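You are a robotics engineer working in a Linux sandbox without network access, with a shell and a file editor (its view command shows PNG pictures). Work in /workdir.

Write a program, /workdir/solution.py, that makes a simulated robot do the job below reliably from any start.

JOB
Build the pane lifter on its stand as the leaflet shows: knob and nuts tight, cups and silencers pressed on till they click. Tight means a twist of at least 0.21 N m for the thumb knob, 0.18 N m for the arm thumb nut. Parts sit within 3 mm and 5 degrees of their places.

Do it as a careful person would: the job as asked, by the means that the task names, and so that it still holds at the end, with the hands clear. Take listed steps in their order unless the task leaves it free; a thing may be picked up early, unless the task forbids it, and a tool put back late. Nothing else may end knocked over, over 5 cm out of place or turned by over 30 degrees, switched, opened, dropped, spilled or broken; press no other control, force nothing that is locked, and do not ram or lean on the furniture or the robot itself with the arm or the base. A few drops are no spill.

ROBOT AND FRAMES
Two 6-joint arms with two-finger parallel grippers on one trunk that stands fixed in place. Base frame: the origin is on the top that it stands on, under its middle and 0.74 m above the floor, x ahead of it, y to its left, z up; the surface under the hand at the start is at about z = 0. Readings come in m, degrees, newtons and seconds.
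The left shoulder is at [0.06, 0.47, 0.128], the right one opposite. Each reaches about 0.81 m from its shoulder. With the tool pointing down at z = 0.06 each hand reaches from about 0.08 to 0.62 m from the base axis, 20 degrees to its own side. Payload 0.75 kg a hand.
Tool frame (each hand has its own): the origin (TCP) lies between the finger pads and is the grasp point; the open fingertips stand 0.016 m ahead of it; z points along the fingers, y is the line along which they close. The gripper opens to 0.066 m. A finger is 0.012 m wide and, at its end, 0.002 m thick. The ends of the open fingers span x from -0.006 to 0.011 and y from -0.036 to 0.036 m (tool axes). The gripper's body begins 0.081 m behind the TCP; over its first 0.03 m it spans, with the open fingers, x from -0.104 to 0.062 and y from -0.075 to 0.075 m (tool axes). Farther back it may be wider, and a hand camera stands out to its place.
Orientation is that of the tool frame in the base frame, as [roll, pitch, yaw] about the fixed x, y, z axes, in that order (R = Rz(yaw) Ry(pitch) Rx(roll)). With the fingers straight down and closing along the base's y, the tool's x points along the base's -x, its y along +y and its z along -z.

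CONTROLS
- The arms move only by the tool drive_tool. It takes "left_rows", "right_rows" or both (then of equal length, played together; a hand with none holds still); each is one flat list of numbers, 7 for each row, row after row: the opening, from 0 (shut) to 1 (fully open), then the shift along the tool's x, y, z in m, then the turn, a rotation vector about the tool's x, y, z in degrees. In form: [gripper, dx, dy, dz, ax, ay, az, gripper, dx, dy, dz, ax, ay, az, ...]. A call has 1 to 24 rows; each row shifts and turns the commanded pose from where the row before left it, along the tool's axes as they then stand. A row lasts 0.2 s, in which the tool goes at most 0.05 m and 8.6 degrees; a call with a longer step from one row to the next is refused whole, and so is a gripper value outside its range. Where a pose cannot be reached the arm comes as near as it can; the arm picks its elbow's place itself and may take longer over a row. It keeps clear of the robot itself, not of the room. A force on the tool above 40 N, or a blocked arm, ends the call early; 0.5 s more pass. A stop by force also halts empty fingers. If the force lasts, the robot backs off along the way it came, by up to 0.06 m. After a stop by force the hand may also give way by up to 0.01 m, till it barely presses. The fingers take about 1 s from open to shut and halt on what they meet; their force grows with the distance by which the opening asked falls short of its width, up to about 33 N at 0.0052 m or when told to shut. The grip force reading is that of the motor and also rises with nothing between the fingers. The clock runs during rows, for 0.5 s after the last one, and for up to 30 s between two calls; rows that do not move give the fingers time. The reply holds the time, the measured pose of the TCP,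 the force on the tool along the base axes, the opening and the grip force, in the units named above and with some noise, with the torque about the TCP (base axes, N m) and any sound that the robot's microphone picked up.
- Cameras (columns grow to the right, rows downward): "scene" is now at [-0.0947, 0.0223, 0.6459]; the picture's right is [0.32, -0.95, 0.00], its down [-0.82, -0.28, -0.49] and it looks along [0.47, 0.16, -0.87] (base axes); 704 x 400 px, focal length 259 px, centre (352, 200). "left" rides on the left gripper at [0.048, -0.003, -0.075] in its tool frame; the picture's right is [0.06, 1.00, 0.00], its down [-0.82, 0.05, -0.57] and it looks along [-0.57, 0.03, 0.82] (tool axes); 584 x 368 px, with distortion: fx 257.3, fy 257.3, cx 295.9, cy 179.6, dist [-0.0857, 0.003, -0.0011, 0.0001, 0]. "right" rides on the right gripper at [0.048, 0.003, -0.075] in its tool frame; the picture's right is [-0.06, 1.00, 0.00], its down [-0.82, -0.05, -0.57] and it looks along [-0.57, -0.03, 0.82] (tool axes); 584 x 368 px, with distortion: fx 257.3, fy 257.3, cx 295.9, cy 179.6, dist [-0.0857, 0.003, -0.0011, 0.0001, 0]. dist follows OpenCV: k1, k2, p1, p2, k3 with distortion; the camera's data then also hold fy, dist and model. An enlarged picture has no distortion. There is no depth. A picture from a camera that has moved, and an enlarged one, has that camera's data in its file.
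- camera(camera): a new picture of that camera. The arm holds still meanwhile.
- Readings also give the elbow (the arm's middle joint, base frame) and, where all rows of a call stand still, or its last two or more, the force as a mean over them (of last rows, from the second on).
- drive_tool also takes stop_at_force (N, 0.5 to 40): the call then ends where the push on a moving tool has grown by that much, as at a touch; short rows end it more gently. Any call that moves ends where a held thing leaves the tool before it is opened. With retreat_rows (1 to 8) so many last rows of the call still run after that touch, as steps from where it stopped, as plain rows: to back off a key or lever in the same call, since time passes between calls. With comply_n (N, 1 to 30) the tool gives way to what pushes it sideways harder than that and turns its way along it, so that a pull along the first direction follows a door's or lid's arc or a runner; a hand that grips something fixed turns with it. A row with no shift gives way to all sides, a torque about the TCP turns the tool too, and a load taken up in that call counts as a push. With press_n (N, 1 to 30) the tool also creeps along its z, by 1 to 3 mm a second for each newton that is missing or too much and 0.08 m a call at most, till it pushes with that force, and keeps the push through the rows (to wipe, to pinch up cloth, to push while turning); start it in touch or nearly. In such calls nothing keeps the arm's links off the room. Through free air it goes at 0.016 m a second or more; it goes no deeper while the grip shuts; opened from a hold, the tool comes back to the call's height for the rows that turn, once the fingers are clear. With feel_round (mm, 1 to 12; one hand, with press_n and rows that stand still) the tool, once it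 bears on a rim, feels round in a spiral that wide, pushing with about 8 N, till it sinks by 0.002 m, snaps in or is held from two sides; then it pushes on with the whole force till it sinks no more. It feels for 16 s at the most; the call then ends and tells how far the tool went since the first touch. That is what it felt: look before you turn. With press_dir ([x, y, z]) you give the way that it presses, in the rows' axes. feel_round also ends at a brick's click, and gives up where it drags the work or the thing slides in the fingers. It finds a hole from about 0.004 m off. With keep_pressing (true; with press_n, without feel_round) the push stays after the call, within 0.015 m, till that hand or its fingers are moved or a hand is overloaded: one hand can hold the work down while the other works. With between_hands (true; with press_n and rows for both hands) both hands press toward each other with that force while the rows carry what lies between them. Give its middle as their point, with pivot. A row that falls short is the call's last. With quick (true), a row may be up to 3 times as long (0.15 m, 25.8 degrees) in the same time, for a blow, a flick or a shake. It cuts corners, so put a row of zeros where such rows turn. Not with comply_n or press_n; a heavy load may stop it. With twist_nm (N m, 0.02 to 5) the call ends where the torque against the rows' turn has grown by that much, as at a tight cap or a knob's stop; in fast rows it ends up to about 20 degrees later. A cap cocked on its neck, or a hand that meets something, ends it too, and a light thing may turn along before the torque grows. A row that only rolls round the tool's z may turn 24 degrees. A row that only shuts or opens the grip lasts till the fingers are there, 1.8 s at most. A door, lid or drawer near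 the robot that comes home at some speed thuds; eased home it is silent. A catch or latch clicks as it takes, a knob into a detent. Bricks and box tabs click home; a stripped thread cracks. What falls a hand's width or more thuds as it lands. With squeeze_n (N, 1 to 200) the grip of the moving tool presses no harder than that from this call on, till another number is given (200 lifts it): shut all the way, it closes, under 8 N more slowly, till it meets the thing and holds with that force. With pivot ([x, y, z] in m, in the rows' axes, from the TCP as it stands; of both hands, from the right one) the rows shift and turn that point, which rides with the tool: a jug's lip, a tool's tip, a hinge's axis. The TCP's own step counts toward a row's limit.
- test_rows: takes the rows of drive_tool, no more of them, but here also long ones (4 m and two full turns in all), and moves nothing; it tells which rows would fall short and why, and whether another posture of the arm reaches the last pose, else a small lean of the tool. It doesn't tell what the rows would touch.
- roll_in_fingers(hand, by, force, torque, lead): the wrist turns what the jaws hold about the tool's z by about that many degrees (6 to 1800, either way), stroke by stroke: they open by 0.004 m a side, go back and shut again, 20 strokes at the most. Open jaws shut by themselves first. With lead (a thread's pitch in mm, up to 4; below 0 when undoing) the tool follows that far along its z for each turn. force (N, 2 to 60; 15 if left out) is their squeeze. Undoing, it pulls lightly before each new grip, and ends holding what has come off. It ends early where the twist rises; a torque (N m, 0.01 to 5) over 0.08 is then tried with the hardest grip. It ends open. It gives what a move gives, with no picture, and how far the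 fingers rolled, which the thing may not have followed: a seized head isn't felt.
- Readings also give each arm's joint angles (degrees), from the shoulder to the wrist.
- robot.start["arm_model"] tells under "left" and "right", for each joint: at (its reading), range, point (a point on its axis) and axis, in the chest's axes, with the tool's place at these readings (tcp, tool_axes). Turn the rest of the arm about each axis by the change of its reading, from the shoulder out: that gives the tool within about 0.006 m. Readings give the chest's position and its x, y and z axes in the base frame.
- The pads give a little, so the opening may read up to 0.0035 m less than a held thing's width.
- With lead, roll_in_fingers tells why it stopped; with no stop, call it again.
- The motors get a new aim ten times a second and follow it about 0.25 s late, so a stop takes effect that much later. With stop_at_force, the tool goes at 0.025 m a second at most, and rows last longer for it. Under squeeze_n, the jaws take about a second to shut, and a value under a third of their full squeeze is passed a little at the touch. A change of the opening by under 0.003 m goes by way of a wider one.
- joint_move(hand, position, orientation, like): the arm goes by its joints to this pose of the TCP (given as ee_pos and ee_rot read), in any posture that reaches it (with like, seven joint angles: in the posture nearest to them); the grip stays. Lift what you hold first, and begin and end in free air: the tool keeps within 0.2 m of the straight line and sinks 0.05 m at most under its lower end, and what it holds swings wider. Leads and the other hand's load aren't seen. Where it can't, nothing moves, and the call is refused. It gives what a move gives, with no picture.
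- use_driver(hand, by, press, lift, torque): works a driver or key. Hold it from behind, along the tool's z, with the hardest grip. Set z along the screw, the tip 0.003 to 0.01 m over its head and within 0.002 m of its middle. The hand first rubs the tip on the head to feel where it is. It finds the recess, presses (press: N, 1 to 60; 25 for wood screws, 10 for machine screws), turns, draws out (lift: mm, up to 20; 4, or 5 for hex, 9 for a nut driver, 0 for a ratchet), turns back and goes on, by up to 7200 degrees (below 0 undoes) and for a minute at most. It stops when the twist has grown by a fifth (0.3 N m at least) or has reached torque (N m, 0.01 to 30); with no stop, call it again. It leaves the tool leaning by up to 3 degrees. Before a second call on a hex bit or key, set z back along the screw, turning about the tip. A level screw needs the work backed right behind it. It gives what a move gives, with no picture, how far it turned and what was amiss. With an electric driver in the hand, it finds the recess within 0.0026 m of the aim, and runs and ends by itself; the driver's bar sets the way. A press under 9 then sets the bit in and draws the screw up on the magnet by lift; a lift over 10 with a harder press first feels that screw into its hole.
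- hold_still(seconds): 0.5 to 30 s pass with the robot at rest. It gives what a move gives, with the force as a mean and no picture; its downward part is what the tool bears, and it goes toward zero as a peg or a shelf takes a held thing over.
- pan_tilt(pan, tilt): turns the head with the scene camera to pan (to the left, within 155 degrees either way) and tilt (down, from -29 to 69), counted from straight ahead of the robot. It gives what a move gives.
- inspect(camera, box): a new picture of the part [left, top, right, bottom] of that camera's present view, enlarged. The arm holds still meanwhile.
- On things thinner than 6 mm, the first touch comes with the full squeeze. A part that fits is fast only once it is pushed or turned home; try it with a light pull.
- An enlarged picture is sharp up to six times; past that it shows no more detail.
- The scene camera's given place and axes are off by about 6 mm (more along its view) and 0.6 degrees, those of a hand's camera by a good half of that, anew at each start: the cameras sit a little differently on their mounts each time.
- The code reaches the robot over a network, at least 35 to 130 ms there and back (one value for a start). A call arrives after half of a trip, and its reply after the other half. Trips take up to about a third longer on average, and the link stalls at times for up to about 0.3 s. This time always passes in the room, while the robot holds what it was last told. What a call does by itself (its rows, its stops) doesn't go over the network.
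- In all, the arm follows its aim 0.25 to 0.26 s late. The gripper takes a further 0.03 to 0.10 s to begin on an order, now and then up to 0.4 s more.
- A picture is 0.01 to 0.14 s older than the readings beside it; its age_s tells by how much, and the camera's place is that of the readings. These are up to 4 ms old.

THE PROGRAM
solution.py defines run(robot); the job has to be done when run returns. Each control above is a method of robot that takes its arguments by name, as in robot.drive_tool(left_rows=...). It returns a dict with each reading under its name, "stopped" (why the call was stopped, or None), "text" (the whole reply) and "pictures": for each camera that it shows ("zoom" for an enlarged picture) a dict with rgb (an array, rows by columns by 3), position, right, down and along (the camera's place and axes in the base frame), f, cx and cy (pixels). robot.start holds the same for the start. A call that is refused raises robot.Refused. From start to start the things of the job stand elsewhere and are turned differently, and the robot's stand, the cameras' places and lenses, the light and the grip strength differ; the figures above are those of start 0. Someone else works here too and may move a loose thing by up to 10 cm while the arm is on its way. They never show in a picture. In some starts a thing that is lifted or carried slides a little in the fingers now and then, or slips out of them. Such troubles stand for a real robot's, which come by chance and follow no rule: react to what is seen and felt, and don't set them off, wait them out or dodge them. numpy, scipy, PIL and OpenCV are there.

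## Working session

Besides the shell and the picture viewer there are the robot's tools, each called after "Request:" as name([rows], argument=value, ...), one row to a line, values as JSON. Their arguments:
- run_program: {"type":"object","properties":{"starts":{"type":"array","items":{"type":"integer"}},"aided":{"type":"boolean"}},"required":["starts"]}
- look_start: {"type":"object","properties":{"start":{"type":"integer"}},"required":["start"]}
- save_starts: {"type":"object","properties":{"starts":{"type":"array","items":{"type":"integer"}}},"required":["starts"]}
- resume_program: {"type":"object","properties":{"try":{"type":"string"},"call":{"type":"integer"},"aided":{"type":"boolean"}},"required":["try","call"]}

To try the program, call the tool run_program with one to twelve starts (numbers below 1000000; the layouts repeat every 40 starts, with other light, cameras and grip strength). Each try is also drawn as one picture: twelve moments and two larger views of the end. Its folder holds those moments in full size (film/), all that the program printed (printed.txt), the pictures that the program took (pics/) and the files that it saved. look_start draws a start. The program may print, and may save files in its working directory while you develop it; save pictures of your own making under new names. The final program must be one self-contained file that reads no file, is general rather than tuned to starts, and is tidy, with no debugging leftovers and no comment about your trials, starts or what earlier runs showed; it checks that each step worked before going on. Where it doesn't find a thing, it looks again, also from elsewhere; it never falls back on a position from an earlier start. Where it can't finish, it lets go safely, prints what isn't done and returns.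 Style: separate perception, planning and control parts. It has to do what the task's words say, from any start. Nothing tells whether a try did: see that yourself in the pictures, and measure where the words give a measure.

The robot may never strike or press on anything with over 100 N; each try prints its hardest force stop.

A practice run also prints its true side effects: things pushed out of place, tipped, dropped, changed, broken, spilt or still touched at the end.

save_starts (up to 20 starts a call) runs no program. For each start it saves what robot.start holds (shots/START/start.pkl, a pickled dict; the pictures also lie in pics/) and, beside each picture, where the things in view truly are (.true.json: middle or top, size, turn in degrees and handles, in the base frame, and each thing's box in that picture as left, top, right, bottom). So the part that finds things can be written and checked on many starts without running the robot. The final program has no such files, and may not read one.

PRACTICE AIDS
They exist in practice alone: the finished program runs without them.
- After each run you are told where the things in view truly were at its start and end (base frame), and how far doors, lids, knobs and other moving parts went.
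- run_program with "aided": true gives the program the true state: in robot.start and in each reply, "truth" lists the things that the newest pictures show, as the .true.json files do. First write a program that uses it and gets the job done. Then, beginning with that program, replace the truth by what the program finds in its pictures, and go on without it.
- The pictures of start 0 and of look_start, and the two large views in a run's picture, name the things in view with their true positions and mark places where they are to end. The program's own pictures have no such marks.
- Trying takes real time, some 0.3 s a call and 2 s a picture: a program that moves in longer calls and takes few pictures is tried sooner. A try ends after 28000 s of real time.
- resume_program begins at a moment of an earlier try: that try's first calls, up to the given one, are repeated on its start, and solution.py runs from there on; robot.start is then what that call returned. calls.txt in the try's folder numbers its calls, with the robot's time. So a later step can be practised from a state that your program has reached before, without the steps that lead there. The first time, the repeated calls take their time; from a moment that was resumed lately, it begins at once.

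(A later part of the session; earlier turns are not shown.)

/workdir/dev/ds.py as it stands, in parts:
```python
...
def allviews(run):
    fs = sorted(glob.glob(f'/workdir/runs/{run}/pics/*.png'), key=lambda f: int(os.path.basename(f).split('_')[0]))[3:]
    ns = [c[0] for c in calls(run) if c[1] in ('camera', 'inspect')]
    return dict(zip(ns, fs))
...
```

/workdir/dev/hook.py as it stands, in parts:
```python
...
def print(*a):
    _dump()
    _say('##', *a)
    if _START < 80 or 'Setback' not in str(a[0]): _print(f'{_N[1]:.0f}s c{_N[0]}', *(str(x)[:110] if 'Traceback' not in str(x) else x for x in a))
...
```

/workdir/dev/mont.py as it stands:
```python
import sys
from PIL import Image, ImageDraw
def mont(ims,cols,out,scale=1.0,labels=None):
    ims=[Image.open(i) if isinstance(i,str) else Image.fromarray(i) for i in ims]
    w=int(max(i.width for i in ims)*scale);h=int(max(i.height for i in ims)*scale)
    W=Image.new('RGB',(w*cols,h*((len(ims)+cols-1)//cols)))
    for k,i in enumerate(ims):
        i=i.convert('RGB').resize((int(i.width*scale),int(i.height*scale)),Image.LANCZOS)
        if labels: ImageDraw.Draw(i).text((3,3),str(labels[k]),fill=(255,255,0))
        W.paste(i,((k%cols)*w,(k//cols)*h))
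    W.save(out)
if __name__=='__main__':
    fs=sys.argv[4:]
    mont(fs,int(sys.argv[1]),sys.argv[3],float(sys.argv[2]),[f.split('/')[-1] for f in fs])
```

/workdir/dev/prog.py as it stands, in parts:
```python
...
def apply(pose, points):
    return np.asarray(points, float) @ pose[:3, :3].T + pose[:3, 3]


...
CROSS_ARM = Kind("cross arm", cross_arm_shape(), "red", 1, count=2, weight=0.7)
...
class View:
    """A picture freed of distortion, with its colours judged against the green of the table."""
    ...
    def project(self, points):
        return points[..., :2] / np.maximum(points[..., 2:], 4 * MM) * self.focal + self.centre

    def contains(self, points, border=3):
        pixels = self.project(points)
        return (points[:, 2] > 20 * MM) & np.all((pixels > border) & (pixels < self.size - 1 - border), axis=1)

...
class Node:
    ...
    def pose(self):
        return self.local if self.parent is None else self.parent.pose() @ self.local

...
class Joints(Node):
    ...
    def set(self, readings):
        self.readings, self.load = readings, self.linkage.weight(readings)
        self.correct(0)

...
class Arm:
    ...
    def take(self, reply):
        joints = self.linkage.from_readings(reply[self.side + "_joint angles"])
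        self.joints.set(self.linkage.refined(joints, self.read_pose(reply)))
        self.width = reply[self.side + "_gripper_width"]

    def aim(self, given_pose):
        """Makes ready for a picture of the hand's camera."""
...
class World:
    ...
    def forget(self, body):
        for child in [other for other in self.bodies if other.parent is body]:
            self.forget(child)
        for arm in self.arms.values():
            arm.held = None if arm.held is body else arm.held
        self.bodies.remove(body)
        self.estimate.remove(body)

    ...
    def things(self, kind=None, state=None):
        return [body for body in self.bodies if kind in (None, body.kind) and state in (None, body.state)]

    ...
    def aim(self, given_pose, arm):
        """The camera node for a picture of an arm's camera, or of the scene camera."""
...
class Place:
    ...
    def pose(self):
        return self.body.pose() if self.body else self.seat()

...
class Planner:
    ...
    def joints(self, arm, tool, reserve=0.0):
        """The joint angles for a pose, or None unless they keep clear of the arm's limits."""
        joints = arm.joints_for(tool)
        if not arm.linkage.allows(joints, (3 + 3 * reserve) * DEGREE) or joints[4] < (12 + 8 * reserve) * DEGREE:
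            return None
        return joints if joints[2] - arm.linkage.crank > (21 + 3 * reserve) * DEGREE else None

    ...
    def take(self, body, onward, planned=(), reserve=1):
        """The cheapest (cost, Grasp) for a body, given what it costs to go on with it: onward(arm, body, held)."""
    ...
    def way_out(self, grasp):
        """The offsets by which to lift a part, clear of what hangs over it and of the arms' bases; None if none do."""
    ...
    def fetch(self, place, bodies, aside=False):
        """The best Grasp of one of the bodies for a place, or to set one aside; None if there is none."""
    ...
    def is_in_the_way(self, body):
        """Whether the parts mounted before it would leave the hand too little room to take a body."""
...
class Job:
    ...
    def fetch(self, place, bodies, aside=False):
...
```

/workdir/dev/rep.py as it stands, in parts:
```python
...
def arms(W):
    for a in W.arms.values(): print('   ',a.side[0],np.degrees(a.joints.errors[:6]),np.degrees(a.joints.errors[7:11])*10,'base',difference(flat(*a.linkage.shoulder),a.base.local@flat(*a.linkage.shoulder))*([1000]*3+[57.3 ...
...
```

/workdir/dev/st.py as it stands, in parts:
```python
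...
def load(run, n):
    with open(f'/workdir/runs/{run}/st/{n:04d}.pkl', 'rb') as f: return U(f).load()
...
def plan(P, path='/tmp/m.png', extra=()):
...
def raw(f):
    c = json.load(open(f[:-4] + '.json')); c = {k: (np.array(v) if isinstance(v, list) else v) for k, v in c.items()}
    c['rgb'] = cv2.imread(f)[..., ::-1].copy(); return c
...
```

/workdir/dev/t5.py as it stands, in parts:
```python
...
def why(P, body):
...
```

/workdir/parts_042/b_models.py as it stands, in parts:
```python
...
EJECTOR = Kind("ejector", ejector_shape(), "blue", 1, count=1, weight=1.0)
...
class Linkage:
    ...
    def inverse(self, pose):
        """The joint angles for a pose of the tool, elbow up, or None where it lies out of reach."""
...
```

View /tmp/m.png

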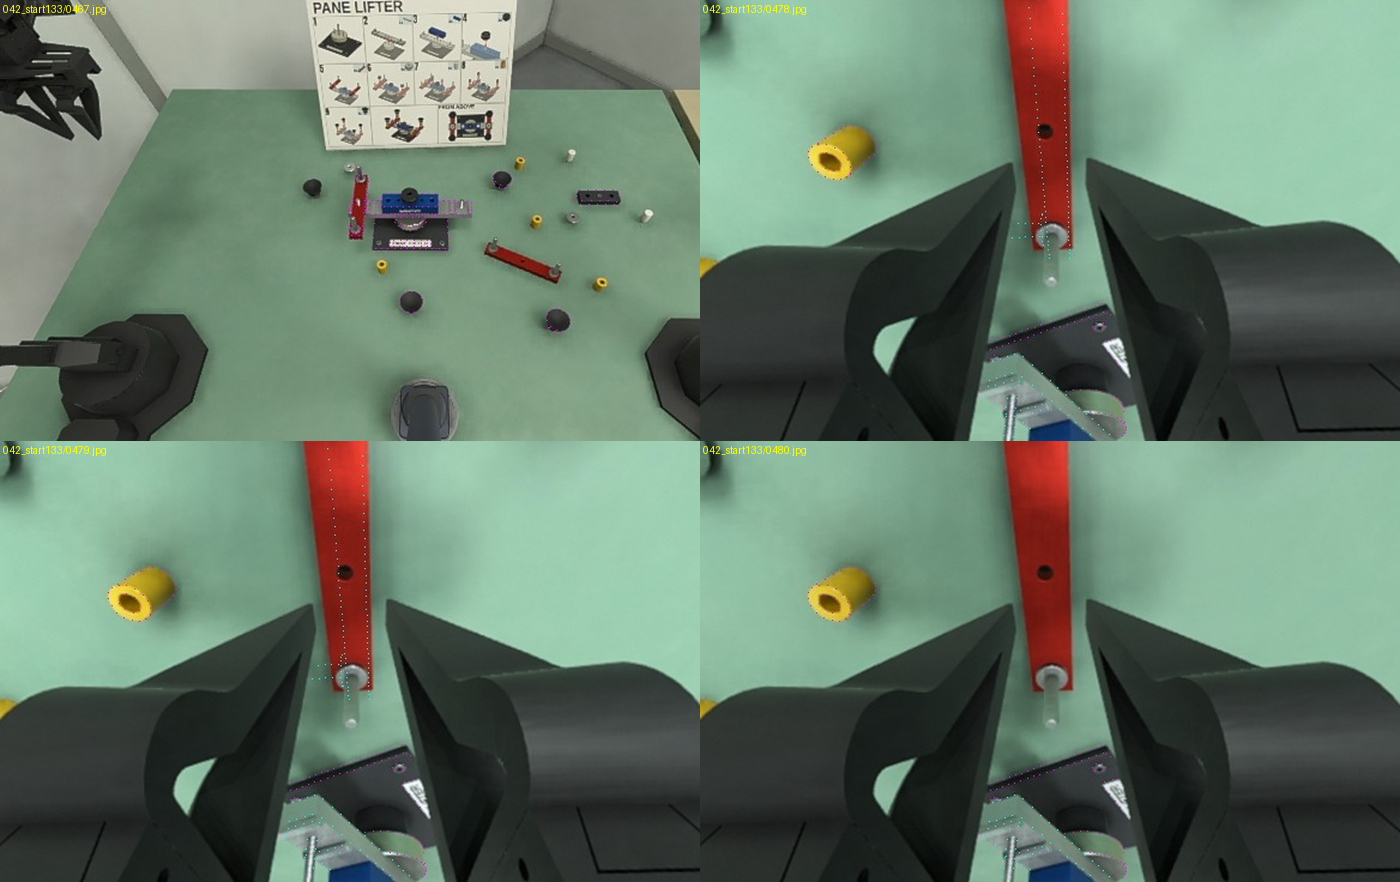

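```bash
cd /workdir/dev; sed -n '/^class Sighting/,$p' ../parts/c_vision.py; sed -n '/    def discover/,$p' ../parts/d_world.py; cat fnd.py
```

```text
class Sighting:
    kind: Kind
    rest: str
    pose: np.ndarray          # in the base frame
    score: float
    match: Match = None

    def middle(self):
        return apply(self.pose, self.kind.middle)

    def shows(self, body):
        """Whether it is a known body, lying much as that was thought to."""
        gaps = self.kind.shape.gaps(apply(inverse(self.pose) @ body.pose(), body.kind.skin))
        return (self.kind, self.rest) == (body.kind, body.rest) and gaps.max() < 7 * MM

    def covers(self, body):
        """Whether it takes the room of a known body."""
        return any(kind.shape.gaps(apply(inverse(pose), points)).min() < -1 * MM for kind, pose, points in (
            (self.kind, self.pose, apply(body.pose(), body.kind.core)),
            (body.kind, body.pose(), apply(self.pose, self.kind.core))))


def ranked(sightings):
    return sorted(sightings, key=lambda sighting: -sighting.score)


class Finder:
    """Finds things that lie on the table: patches of colour are compared with each kind's outline, then its edges."""

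    SURE, LIKELY = 1.33, 1.05

    def __init__(self, view, camera, screens, complete):
        self.view, self.camera, self.screens = view, camera, screens
        self.complete = complete          # the kinds of which no part is missing: a further one is less likely
        self.to_camera = inverse(camera)
        self.taken = np.zeros(view.size[::-1], np.uint8)
        for shape, pose, _ in screens:
            view.paint(self.taken, shape.solids, pose)

    def masks(self):
        """The masks of each colour. Dark things are also taken alone, and parted where they only touch."""
        free = cv2.dilate(self.taken, np.ones((3, 3), np.uint8)) == 0
        neutral, dark = self.view.colours["neutral"], self.view.shade < -0.6
        pixel = self.camera[2, 3] / self.view.focal / max(-self.camera[2, 2], 0.5)
        masks = [(colour, mask, 0) for colour, mask in self.view.colours.items()]
        masks += [("neutral", neutral & ~dark, 0), ("neutral", neutral & dark, 0), ("neutral", neutral & dark, 20 * MM),
                  ("yellow", self.view.colours["yellow"], 12 * MM)]
        for colour, mask, neck in masks:
            disc = cv2.getStructuringElement(cv2.MORPH_ELLIPSE, (int(np.clip(neck / pixel / 2, 1, 20)) * 2 + 1,) * 2)
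            yield colour, cv2.morphologyEx((mask & free).astype(np.uint8), cv2.MORPH_OPEN, disc)

    def patches(self):
        """Connected patches of one colour with table around them, as (colour, corner, mask)."""
        for colour, mask in self.masks():
            _, labels, boxes, _ = cv2.connectedComponentsWithStats(mask)
            for label, (left, top, width, height, area) in enumerate(boxes[1:], 1):
                low, high = np.array([left, top]), np.array([left + width, top + height])
                if area < 40 or low.min() < 1 or np.any(high >= self.view.size):
                    continue
                border = max(width, height) // 2 + 4
                low, high = np.maximum(low - border, 0), high + border
                window = np.s_[low[1]:high[1], low[0]:high[0]]
                patch = (labels[window] == label).astype(np.uint8)
                contours = cv2.findContours(patch, cv2.RETR_EXTERNAL, cv2.CHAIN_APPROX_SIMPLE)[0]
                cv2.drawContours(patch, contours, -1, 1, cv2.FILLED)
                around = cv2.dilate(patch, np.ones((9, 9), np.uint8)) > patch
                if self.view.table[window][around].mean() > 0.3 and self.taken[window][patch > 0].mean() < 0.5:
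                    yield colour, low, patch

    def overlap(self, kind, pose, corner, patch):
        """How well the kind's outline covers the patch. Its bare metal may mirror the table, so that does not count."""
        pose = self.to_camera @ pose
        painted = self.view.paint(np.zeros_like(patch), kind.shape.solids[:kind.painted], pose, corner)
        bare = self.view.paint(np.zeros_like(patch), kind.shape.solids[kind.painted:], pose, corner) & patch
        return ((painted | bare) & patch).sum() / (painted | patch).sum()

    def outlines(self, kind, rest, corner, patch):
        """The kind laid on the patch in all turns, resting that way; those that cover it best come first."""
        pixels = np.argwhere(patch)[:, ::-1] + corner
        middle = apply(kind.rests[rest], kind.middle)
        spots = self.view.on_level(self.camera, pixels[::len(pixels) // 200 + 1], middle[2])
        size = math.sqrt(len(pixels)) / self.view.focal * np.linalg.norm(spots.mean(0) - self.camera[:3, 3])
        if not 0.4 < size / kind.radius < 2.6:
            return []
        way = np.linalg.eigh(np.cov(spots[:, :2].T))[1][:, 1]
        upright = abs(kind.rests[rest][2, 2]) > 0.99
        turns = np.arange(1 if upright and kind.is_round else 6 if upright else 12) * math.pi / 6
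        turns = turns + math.atan2(way[1], way[0])
        if kind is STAND:
            turns = wrap(turns, math.pi)      # its label faces the robot
        poses = [flat(*spots.mean(0)[:2], 0, yaw) @ kind.rests[rest] for yaw in turns]
        return ranked(Sighting(kind, rest, pose, self.overlap(kind, pose, corner, patch)) for pose in poses)

    def confirm(self, sighting, corner, patch):
        """Fits the sighting's edges and scores it by outline, edges and brightness."""
        kind = sighting.kind
        pixel = np.linalg.norm(sighting.pose[:3, 3] - self.camera[:3, 3]) / self.view.focal / MM
        slack = pixel + 0.06 * kind.radius / MM
        covariance = table_scatter(kind.rests[sighting.rest], (slack, slack, 0.3), (0.5, 0.5, 6))
        sighting.match = Matcher(self.view, kind.shape, self.screens).fit(self.to_camera @ sighting.pose, covariance)
        if sighting.match is None:
            sighting.score = 0
            return sighting
        sighting.pose = self.camera @ sighting.match.pose
        sighting.score = (sighting.match.quality + 0.6 * self.overlap(kind, sighting.pose, corner, patch)
                          + 0.12 * (sighting.rest == "upright") - 0.15 * (kind in self.complete))
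        return sighting

    def name(self, kinds, corner, patch):
        """The best sighting for a patch. Other rests, then other turns, are tried only while nothing fits it well."""
        shade = np.median(self.view.shade[tuple((np.argwhere(patch) + corner[::-1]).T)])
        kinds = [kind for kind in kinds if kind.shade[0] - 0.15 < shade < kind.shade[1] + 0.15]

        def rounds():
            yield ranked(guess for kind in kinds for guess in self.outlines(kind, "upright", corner, patch)[:1])
            tipped = [self.outlines(kind, rest, corner, patch) for kind in kinds for rest in list(kind.rests)[1:]]
            yield ranked(guess for turns in tipped for guess in turns[:2])[:9]
            yield ranked(guess for turns in tipped for guess in turns
                         if guess.kind.is_round and guess.kind not in self.complete and guess.match is None)[:24]

        best = Sighting(None, None, None, 0.0)
        for guesses in rounds():
            best = ranked([best] + [self.confirm(guess, corner, patch) for guess in guesses if guess.score > 0.45])[0]
            if best.score > self.SURE:
                break
        return best

    def find(self, kinds, wanted):
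        """Sightings of the given kinds whose places pass the test `wanted`."""
        found, unsure = [], []

        def claim(sighting):
            outline = self.view.paint(np.zeros_like(self.taken), sighting.kind.shape.solids, sighting.match.pose)
            if self.taken[outline > 0].mean() < 0.4:
                self.taken |= outline
                found.append(sighting)

        for colour, corner, patch in self.patches():
            if wanted(self.view.on_level(self.camera, np.argwhere(patch).mean(0)[::-1] + corner, 10 * MM)[0]):
                sighting = self.name([kind for kind in kinds if kind.colour == colour], corner, patch)
                if sighting.score > self.SURE:
                    claim(sighting)
                elif sighting.score > self.LIKELY:
                    unsure.append(sighting)
        for sighting in ranked(unsure):
            claim(sighting)
        return found

    def find_leaflet(self):
        """Tries places for the leaflet's foot, which has paper above it and table before and beside it."""
        along = np.linspace(-0.195, 0.195, 12)
        on_paper = [(0.006, y, 0.012) for y in along] + [(0.015, y, 0.03) for y in (-0.2, 0.2)] * 2
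        on_table = [(-0.012, y, 0) for y in along] + [(x, y, 0) for x in (0.005, 0.015, 0.025) for y in (-0.23, 0.23)]
        paper = self.view.colours["neutral"] & (self.view.shade > -0.2)
        places = np.mgrid[0.2:0.8:0.01, -0.45:0.45:0.01, 0:1].reshape(3, -1).T
        best = Sighting(LEAFLET, "upright", np.eye(4), 0.0)
        for yaw in np.arange(-24, 25, 3) * DEGREE:
            votes = []
            for marks, mask in ((on_paper, paper), (on_table, self.view.table)):
                pixels = self.view.project(apply(self.to_camera, places[:, None] + apply(flat(0, 0, 0, yaw), marks)))
                pixels = np.clip(np.round(pixels).astype(int), 0, self.view.size - 1)
                votes.append(mask[pixels[..., 1], pixels[..., 0]].mean(1))
            scores = votes[0] * votes[1]
            if scores.max() > best.score:
                best.pose, best.score = flat(*places[scores.argmax()], yaw), scores.max()
        if best.score > 0.6:
            covariance = scatter(np.array([8, 8, 0.5]), np.array([0.5, 3, 2]))
            best.match = Matcher(self.view, LEAFLET.shape, self.screens).fit(self.to_camera @ best.pose, covariance)
        if best.match is None:
            return []
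        best.pose = self.camera @ best.match.pose
        return [best]


def table_scatter(rest, shift, spin):
    """The covariance, in its own axes, of a thing that rests that way and may shift and turn in the table's axes."""
    back = adjoint(inverse(rest))
    return back @ scatter(np.array(shift), np.array(spin)) @ back.T
    def discover(self, view, arm=None, kinds=KINDS):
        """Adds the things that an observed picture newly shows, and names anew the small ones that it shows better."""
        camera = arm.camera if arm else self.scene

        def detail(point):
            return view.focal / np.linalg.norm(point - camera.pose()[:3, 3])

        def is_closer(body):
            return (body.kind.is_round or body.rest != "upright") and detail(body.middle()) > 1.25 * body.detail

        def prevails(body, sighting):
            is_outdated = is_closer(body) and (sighting.kind is body.kind or sighting.score > Finder.SURE)
            return body.detail > 1.15 * detail(sighting.middle()) or body.score > sighting.score and not is_outdated

        doubtful = [body for body in self.things(state="loose") if body.score < Finder.SURE or is_closer(body)]
        complete = [kind for kind in KINDS if 0 < kind.count <= len(set(self.things(kind)) - set(doubtful))]
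        finder = Finder(view, camera.pose(), self.screens(arm, doubtful), complete)
        kinds = [kind for kind in kinds if kind.count or not self.things(kind)]
        for sighting in finder.find_leaflet() if kinds == [LEAFLET] else finder.find(kinds, self.within_reach):
            kind, body = sighting.kind, None
            rivals = [other for other in doubtful if other in self.bodies and sighting.covers(other)]
            is_unlikely = sighting.score < Finder.SURE and 0 < kind.count <= len(set(self.things(kind)) - set(rivals))
            if any(is_unlikely or prevails(other, sighting) for other in rivals):
                continue
            for other in rivals:
                if sighting.shows(other):
                    body = other
                else:
                    self.forget(other)
            if body is None:
                body = Body(kind, None, sighting.pose, "loose" if kind.count else "fixed", sighting.rest)
                self.add(body, table_scatter(kind.rests[body.rest], *self.ON_TABLE))
                match = sighting.match if arm else sighting.match.bearing()
                self.estimate.update(body, camera, match)
                if self.history is not None:
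                    self.history[-1][3][body] = match
            body.score, body.detail = sighting.score, detail(sighting.middle())

    def settle(self):
        """Goes through the first pictures again, now that the arms' large errors are known."""
        for _ in range(2):
            self.estimate.restart()
            self.anchor()
            for given_pose, arm, readings, found in self.history:
                if arm:
                    arm.joints.set(readings)
                camera = self.aim(given_pose, arm)
                for body, match in found.items():
                    if body in self.estimate.spans:
                        self.estimate.update(body, camera, match)
        self.history = None
"""fnd.py run dump from to x y: what the finder makes of the patch at x y in each picture"""
from ds import *
run, dump, a, b = sys.argv[1], int(sys.argv[2]), int(sys.argv[3]), int(sys.argv[4]); spot = np.array([float(sys.argv[5]), float(sys.argv[6]), 10]) * MM
P = load(run, dump); W = P.world; V = allviews(run); ims = []; labs = []
for o in [o for o in W.things(state='loose') if np.linalg.norm(o.middle() - spot) < 0.03]: W.forget(o)
old = Finder.confirm; seen = []
def confirm(s, g, *a):
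    ov = g.score; r = old(s, g, *a); seen.append('%s/%s o%.2f q%.2f s%.2f' % (g.kind.name[-3:], g.rest[:3], ov, r.match.quality if r.match else 0, r.score)); return r
Finder.confirm = confirm
for n, f in V.items():
    if not a <= n <= b: continue
    v = View(raw(f)); arm = W.arms['left'] if 'left' in f else W.arms['right'] if 'right' in f else None
    if arm:
        j = arm.linkage.inverse(v.given_pose @ inverse(arm.mount))
        if j is None: continue
        arm.joints.set(j); arm.width = 0.066
    cam = W.aim(v.given_pose, arm); p = apply(inverse(cam.pose()), spot[None])
    if not v.contains(p, 10)[0]: continue
    seen.clear(); F = Finder(v, cam.pose(), W.screens(arm), [k for k in KINDS if 0 < k.count <= len(W.things(k))])
    r = F.find([k for k in KINDS if k.count], lambda x: np.linalg.norm(x - spot) < 0.03)
    print(n, os.path.basename(f), 'px/mm %.1f' % (v.focal / np.linalg.norm(p) * MM), [(s.kind.name, s.rest, round(s.score, 2)) for s in r], sorted(set(seen), key=lambda s: s[-4:])[::-1][:4])
    u = v.project(p)[0]; h = v.focal / np.linalg.norm(p) * 0.035; M = np.array([[100 / h, 0, 100 - u[0] * 100 / h], [0, 100 / h, 100 - u[1] * 100 / h]])
    ims.append(np.vstack([cv2.warpAffine(v.rgb, M, (200, 200), flags=cv2.INTER_CUBIC), cv2.warpAffine(np.dstack([v.colours['neutral'] * 255, F.taken * 255, v.table * 120]).astype(np.uint8), M, (200, 200))])); labs.append(str(n))
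from mont import mont
if ims: mont(ims[:14], 7, '/tmp/m.png', 1, labs[:14])
```

```bash
cd /workdir/dev; OMP_NUM_THREADS=1 python3 fnd.py 042_start133 480 464 490 270 -184
```

```text
464 508_right.png px/mm 1.1 [] []
467 512_scene.png px/mm 0.4 [('cross arm', 'lying', np.float64(1.15))] ['arm/lyi o0.74 q0.71 s1.15', 'arm/upr o0.65 q0.56 s1.07', 'arm/lyi o0.74 q0.63 s1.06']
472 517_zoom.png px/mm 1.3 [] []
473 518_zoom.png px/mm 1.3 [] []
475 520_zoom.png px/mm 1.3 [] []
476 521_zoom.png px/mm 1.3 [] []
478 523_right.png px/mm 1.7 [] []
479 524_right.png px/mm 1.7 [] []
480 525_right.png px/mm 1.7 [] []
483 528_right.png px/mm 1.3 [] []
486 531_scene.png px/mm 0.4 [('cross arm', 'lying', np.float64(1.11))] ['arm/lyi o0.74 q0.68 s1.11', 'arm/lyi o0.74 q0.65 s1.07', 'arm/upr o0.65 q0.53 s1.04']
```

```bash
cd /workdir/dev; ls ../runs/042_start131/st | head -3; cat > a_tmp.py <<'EOF'
from st import *
from t5 import why
P = load('042_start131', 352); W = P.world
m = next(b for b in W.things(CROSS_ARM, 'mounted')); pl = next(p for p in P.places if p.body is m)
b = W.things(CROSS_ARM, 'loose')[0]
plan(P)
print('with arm'); why(P, b); print(P.take(b, lambda *_: 0, reserve=0.3)[0])
W.forget(m); pl.body = None; pl.is_done = False
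print('without'); why(P, b); print(P.take(b, lambda *_: 0, reserve=1)[0], P.take(b, lambda *_: 0, reserve=0.3)[0], P.is_in_the_way(b))
g = P.fetch(pl, [b]); print(g and P.way_out(g))
EOF
OMP_NUM_THREADS=1 python3 a_tmp.py; OMP_NUM_THREADS=1 python3 -c "
from PIL import Image; Image.open('/tmp/m.png').crop((350,400,850,700)).resize((1000,600)).save('/tmp/m.png')"
```

```text
0054.pkl
0126.pkl
0148.pkl
with arm
Counter({'strain': 26, 'reach': 6})
(-6, 'left', 0.025, 30, {'f': -4, 'b': -6, 'z': 54, 'rob': 30, 'wr': 245, 'load': -6})
(-6, 'right', 0.025, 30, {'f': -4, 'b': -6, 'z': 54, 'rob': 30, 'wr': 438, 'load': -6})
(-6, 'left', 0.025, 45, {'f': -2, 'b': 7, 'z': 27, 'rob': 30, 'wr': 258, 'load': -6})
(-6, 'right', 0.025, 45, {'f': -2, 'b': 7, 'z': 27, 'rob': 30, 'wr': 420, 'load': -6})
inf
without
Counter({'strain': 26, 'reach': 6})
(-5, 'left', 0, 45, {'f': -5, 'b': 30, 'z': 27, 'rob': 30, 'wr': 287, 'load': -5})
(-5, 'left', 0, 45, {'f': -5, 'b': 27, 'z': 15, 'rob': 30, 'wr': 290, 'load': -5})
(-5, 'left', -0.025, 15, {'f': 0, 'b': 25, 'z': 73, 'rob': 30, 'wr': 258, 'load': -5})
(-5, 'left', -0.025, 30, {'f': 3, 'b': 30, 'z': 51, 'rob': 30, 'wr': 278, 'load': -5})
inf 1.9806654472188097 False
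[array([0., 0., 0.]), array([0., 0., 0.]), array([0., 0., 0.])]
```

View /tmp/m.png

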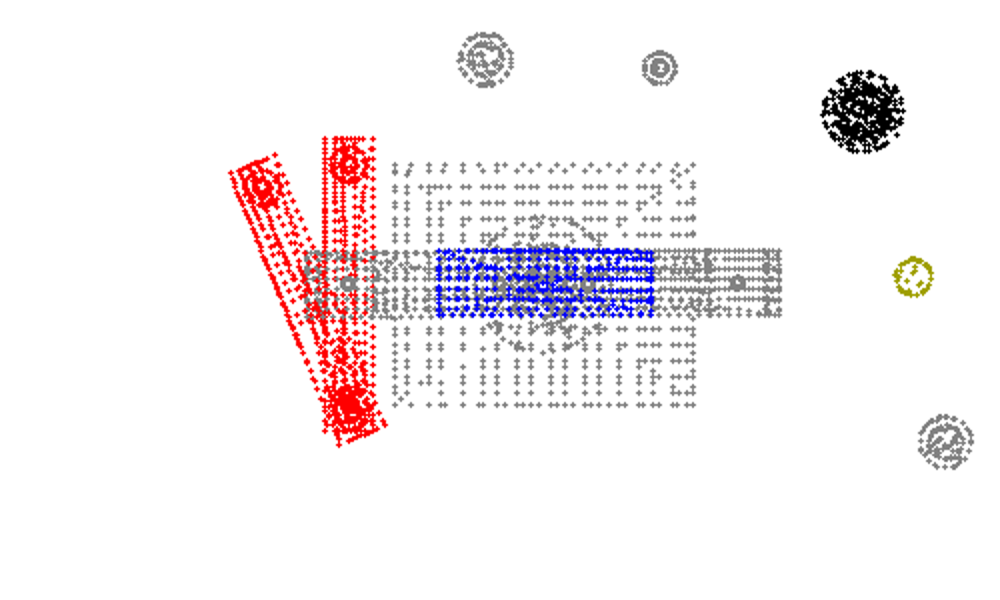

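```bash
cd /workdir/dev; cat > lab.py <<'EOF'
from ds import *
from mont import mont
ims=[]; labs=[]
for a in sys.argv[1:]:
    run, dump = a.split(':'); P = load(run, int(dump)); W = P.world; V = allviews(run); e = W.things(EJECTOR)[0]; got=[]
    for n, f in V.items():
        if not int(dump) - 250 < n <= int(dump): continue
        v = View(raw(f)); arm = W.arms['left'] if 'left' in f else W.arms['right'] if 'right' in f else None
        if not arm: continue
        j = arm.linkage.inverse(v.given_pose @ inverse(arm.mount))
        if j is None: continue
        arm.joints.set(j); cam = W.aim(v.given_pose, arm); pose = inverse(cam.pose()) @ e.pose(); eye = inverse(pose)[:3, 3]
        s = np.sign(eye[1]); c = apply(pose, np.array([[0, s * .016, .011]]))
        if not v.contains(c, 30)[0]: continue
        d = eye - (0, s * .016, .011); q = abs(d[1]) / np.linalg.norm(d) ** 2
        xs, zs = np.meshgrid(np.linspace(.04, -.04, 400) * s, np.linspace(.024, -.002, 130))
        u = v.project(apply(pose, np.c_[xs.ravel(), np.full(xs.size, s * .016), zs.ravel()])).reshape(130, 400, 2).astype(np.float32)
        got.append((q, n, cv2.remap(v.rgb, u[..., 0], u[..., 1], cv2.INTER_CUBIC)))
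    for q, n, im in sorted(got, key=lambda g: -g[0])[:12:3]: ims.append(im); labs.append(f'{run[4:]} {n}')
mont(ims, 4, '/tmp/m.png', 1, labs)
EOF
for k in 121 123 126; do ls ../runs/042_start$k/st | tail -3 | paste -sd' '; done; OMP_NUM_THREADS=1 python3 lab.py 042_start121:662 042_start123:1582 042_start126:1266; sed -n '/^class Grip/,/^def /p' ../parts/b_models.py | head -75; grep -n "def ejector_shape" -A8 ../parts/b_models.py
```

```text
0339.pkl 0368.pkl 0662.pkl
1579.pkl 1582.pkl 1600.pkl
1263.pkl 1266.pkl 1283.pkl
class Grip:
    """How the fingers hold a part: they close along the y axis of a frame on it."""

    pose: np.ndarray
    bite: float                      # how far the fingertips go past that frame
    width: float                     # what the opening reads then
    opening: float                   # how wide they open to pass the part
    pad: float                       # where along the tool's x the pads hold it
    spill: tuple = None              # a rest, and a pose from which the part falls into it when it is let go

    @property
    def point(self):
        return self.pose[:3, 3]

    def scatter(self, shift, spin):
        """The covariance of a part that may shift (mm) and turn (degrees) along the grip's axes."""
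        return adjoint(self.pose) @ scatter(np.array(shift), np.array(spin)) @ adjoint(self.pose).T


@dataclass(eq=False)
class Kind:
    name: str
    shape: Shape
    colour: str
    painted: int                     # so many of the shape's first solids have that colour
    shade: tuple = (-9.0, 9.0)       # range of its brightness, as a logarithm of the table's
    count: int = 0                   # so many belong to the lifter
    is_round: bool = False
    weight: float = 0.0              # in newtons, where it matters

    def __post_init__(self):
        self.rests, self.grips = {"upright": np.eye(4)}, {}
        self.middle = np.mean([solid.middle for solid in self.shape.solids[:self.painted]], axis=0)
        self.radius = np.linalg.norm(self.shape.corners - self.middle, axis=1).max()
        self.span = 2 * self.shape.corners[:, 1].max()
        self.skin = self.shape.skin(5 * MM if self.count else max(6 * MM, self.radius / 11))
        inside = np.vstack([solid.middle + 0.6 * (solid.skin(self.radius / 3) - solid.middle)
                            for solid in self.shape.solids[:self.painted]])
        self.core = inside[::len(inside) // 60 + 1]

    def on_table(self, degrees):
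        """The pose in which it touches the table at the origin, tipped over by an angle."""
        pose = frame(axes=turn(np.radians((0, degrees, 0) if self.is_round else (degrees, 0, 0))))
        foot = apply(pose, self.middle) * (1, 1, 0) + UP * apply(pose, self.shape.corners)[:, 2].min()
        return shifted(pose, -foot)

    def may_rest(self, **angles):
        self.rests.update({name: self.on_table(degrees) for name, degrees in angles.items()})
        return self

    def held(self, rest, height, bite, width, pad=3.5, spill=None):
        """Adds the grip for a rest, at a height above the table. The upright one serves for rests that have none."""
        opening = round(self.span if rest == "upright" else width * MM, 3) + FINGER_GAP
        pose = inverse(self.rests[rest]) @ frame(UP * height * MM)
        spill = spill and (spill[0], self.on_table(spill[1]))
        self.grips[rest] = Grip(pose, bite * MM, width * MM, opening, pad * MM, spill)
        return self

    def grip(self, rest="upright"):
        return self.grips.get(rest, self.grips["upright"])


def stand_shape():
89:def ejector_shape():
90-    shape = Shape().box(-52.9, 52.9, -15.9, 15.9, 0, 22).ring(0, 0, 22, 4.4)
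91-    for end in (-1, 1):
92-        shape.ring(22.1 * end, 0, 22, 2.95).ring(PORT * end, 0, 22, 4.17)
93-    return shape
94-
95-
96-def cross_arm_shape():
97-    shape = Shape().box(-72.9, 72.9, -12, 12, 0, 11.5).ring(0, 0, 11.5, 3.3, weight=3)
```

View /tmp/m.png

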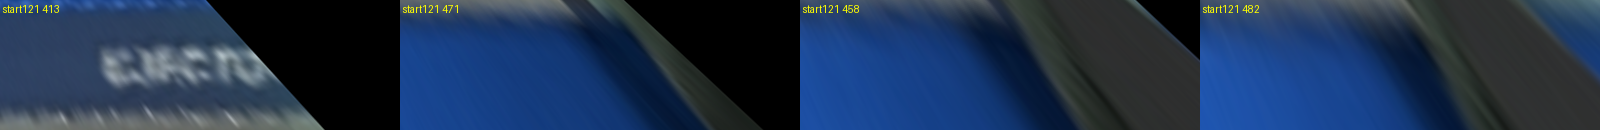

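```bash
cd /workdir/dev; sed -i 's/int(dump) - 250 < n/int(dump) - 1100 < n/; s/if not arm: continue/if not arm and "zoom" not in f: continue/' lab.py; python3 - <<'EOF'
s=open('/workdir/dev/lab.py').read()
s=s.replace("""        j = arm.linkage.inverse(v.given_pose @ inverse(arm.mount))
        if j is None: continue
        arm.joints.set(j); cam""","""        if arm: continue
        cam""")
s=s.replace("[:12:3]","[:4]").replace("v.contains(c, 30)","v.contains(c, 60)")
open('/workdir/dev/lab.py','w').write(s)
EOF
OMP_NUM_THREADS=1 python3 lab.py 042_start121:662 042_start123:1582 042_start126:1266
```

```text
(no output)
```

View /tmp/m.png

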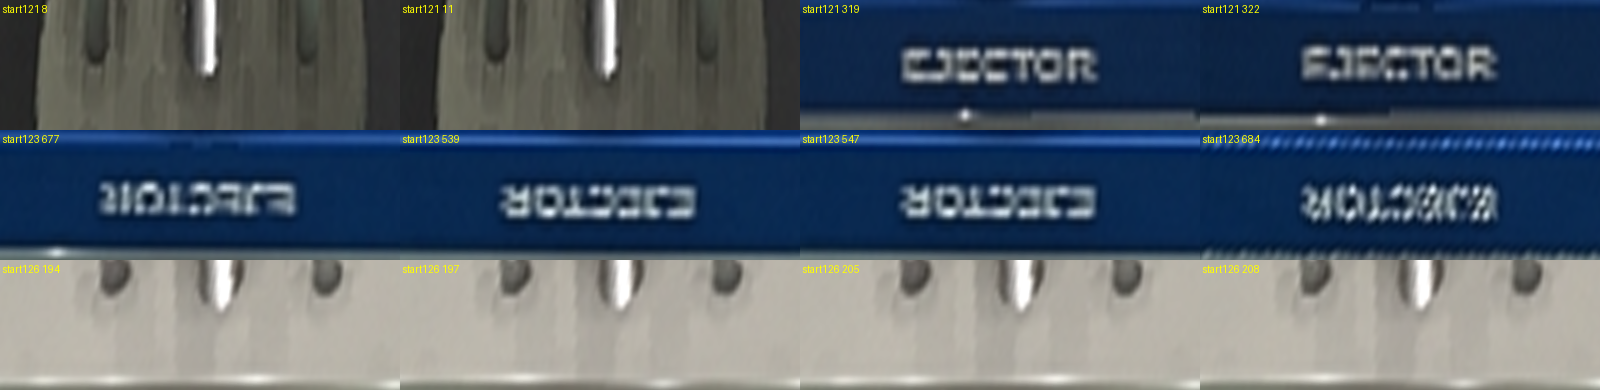

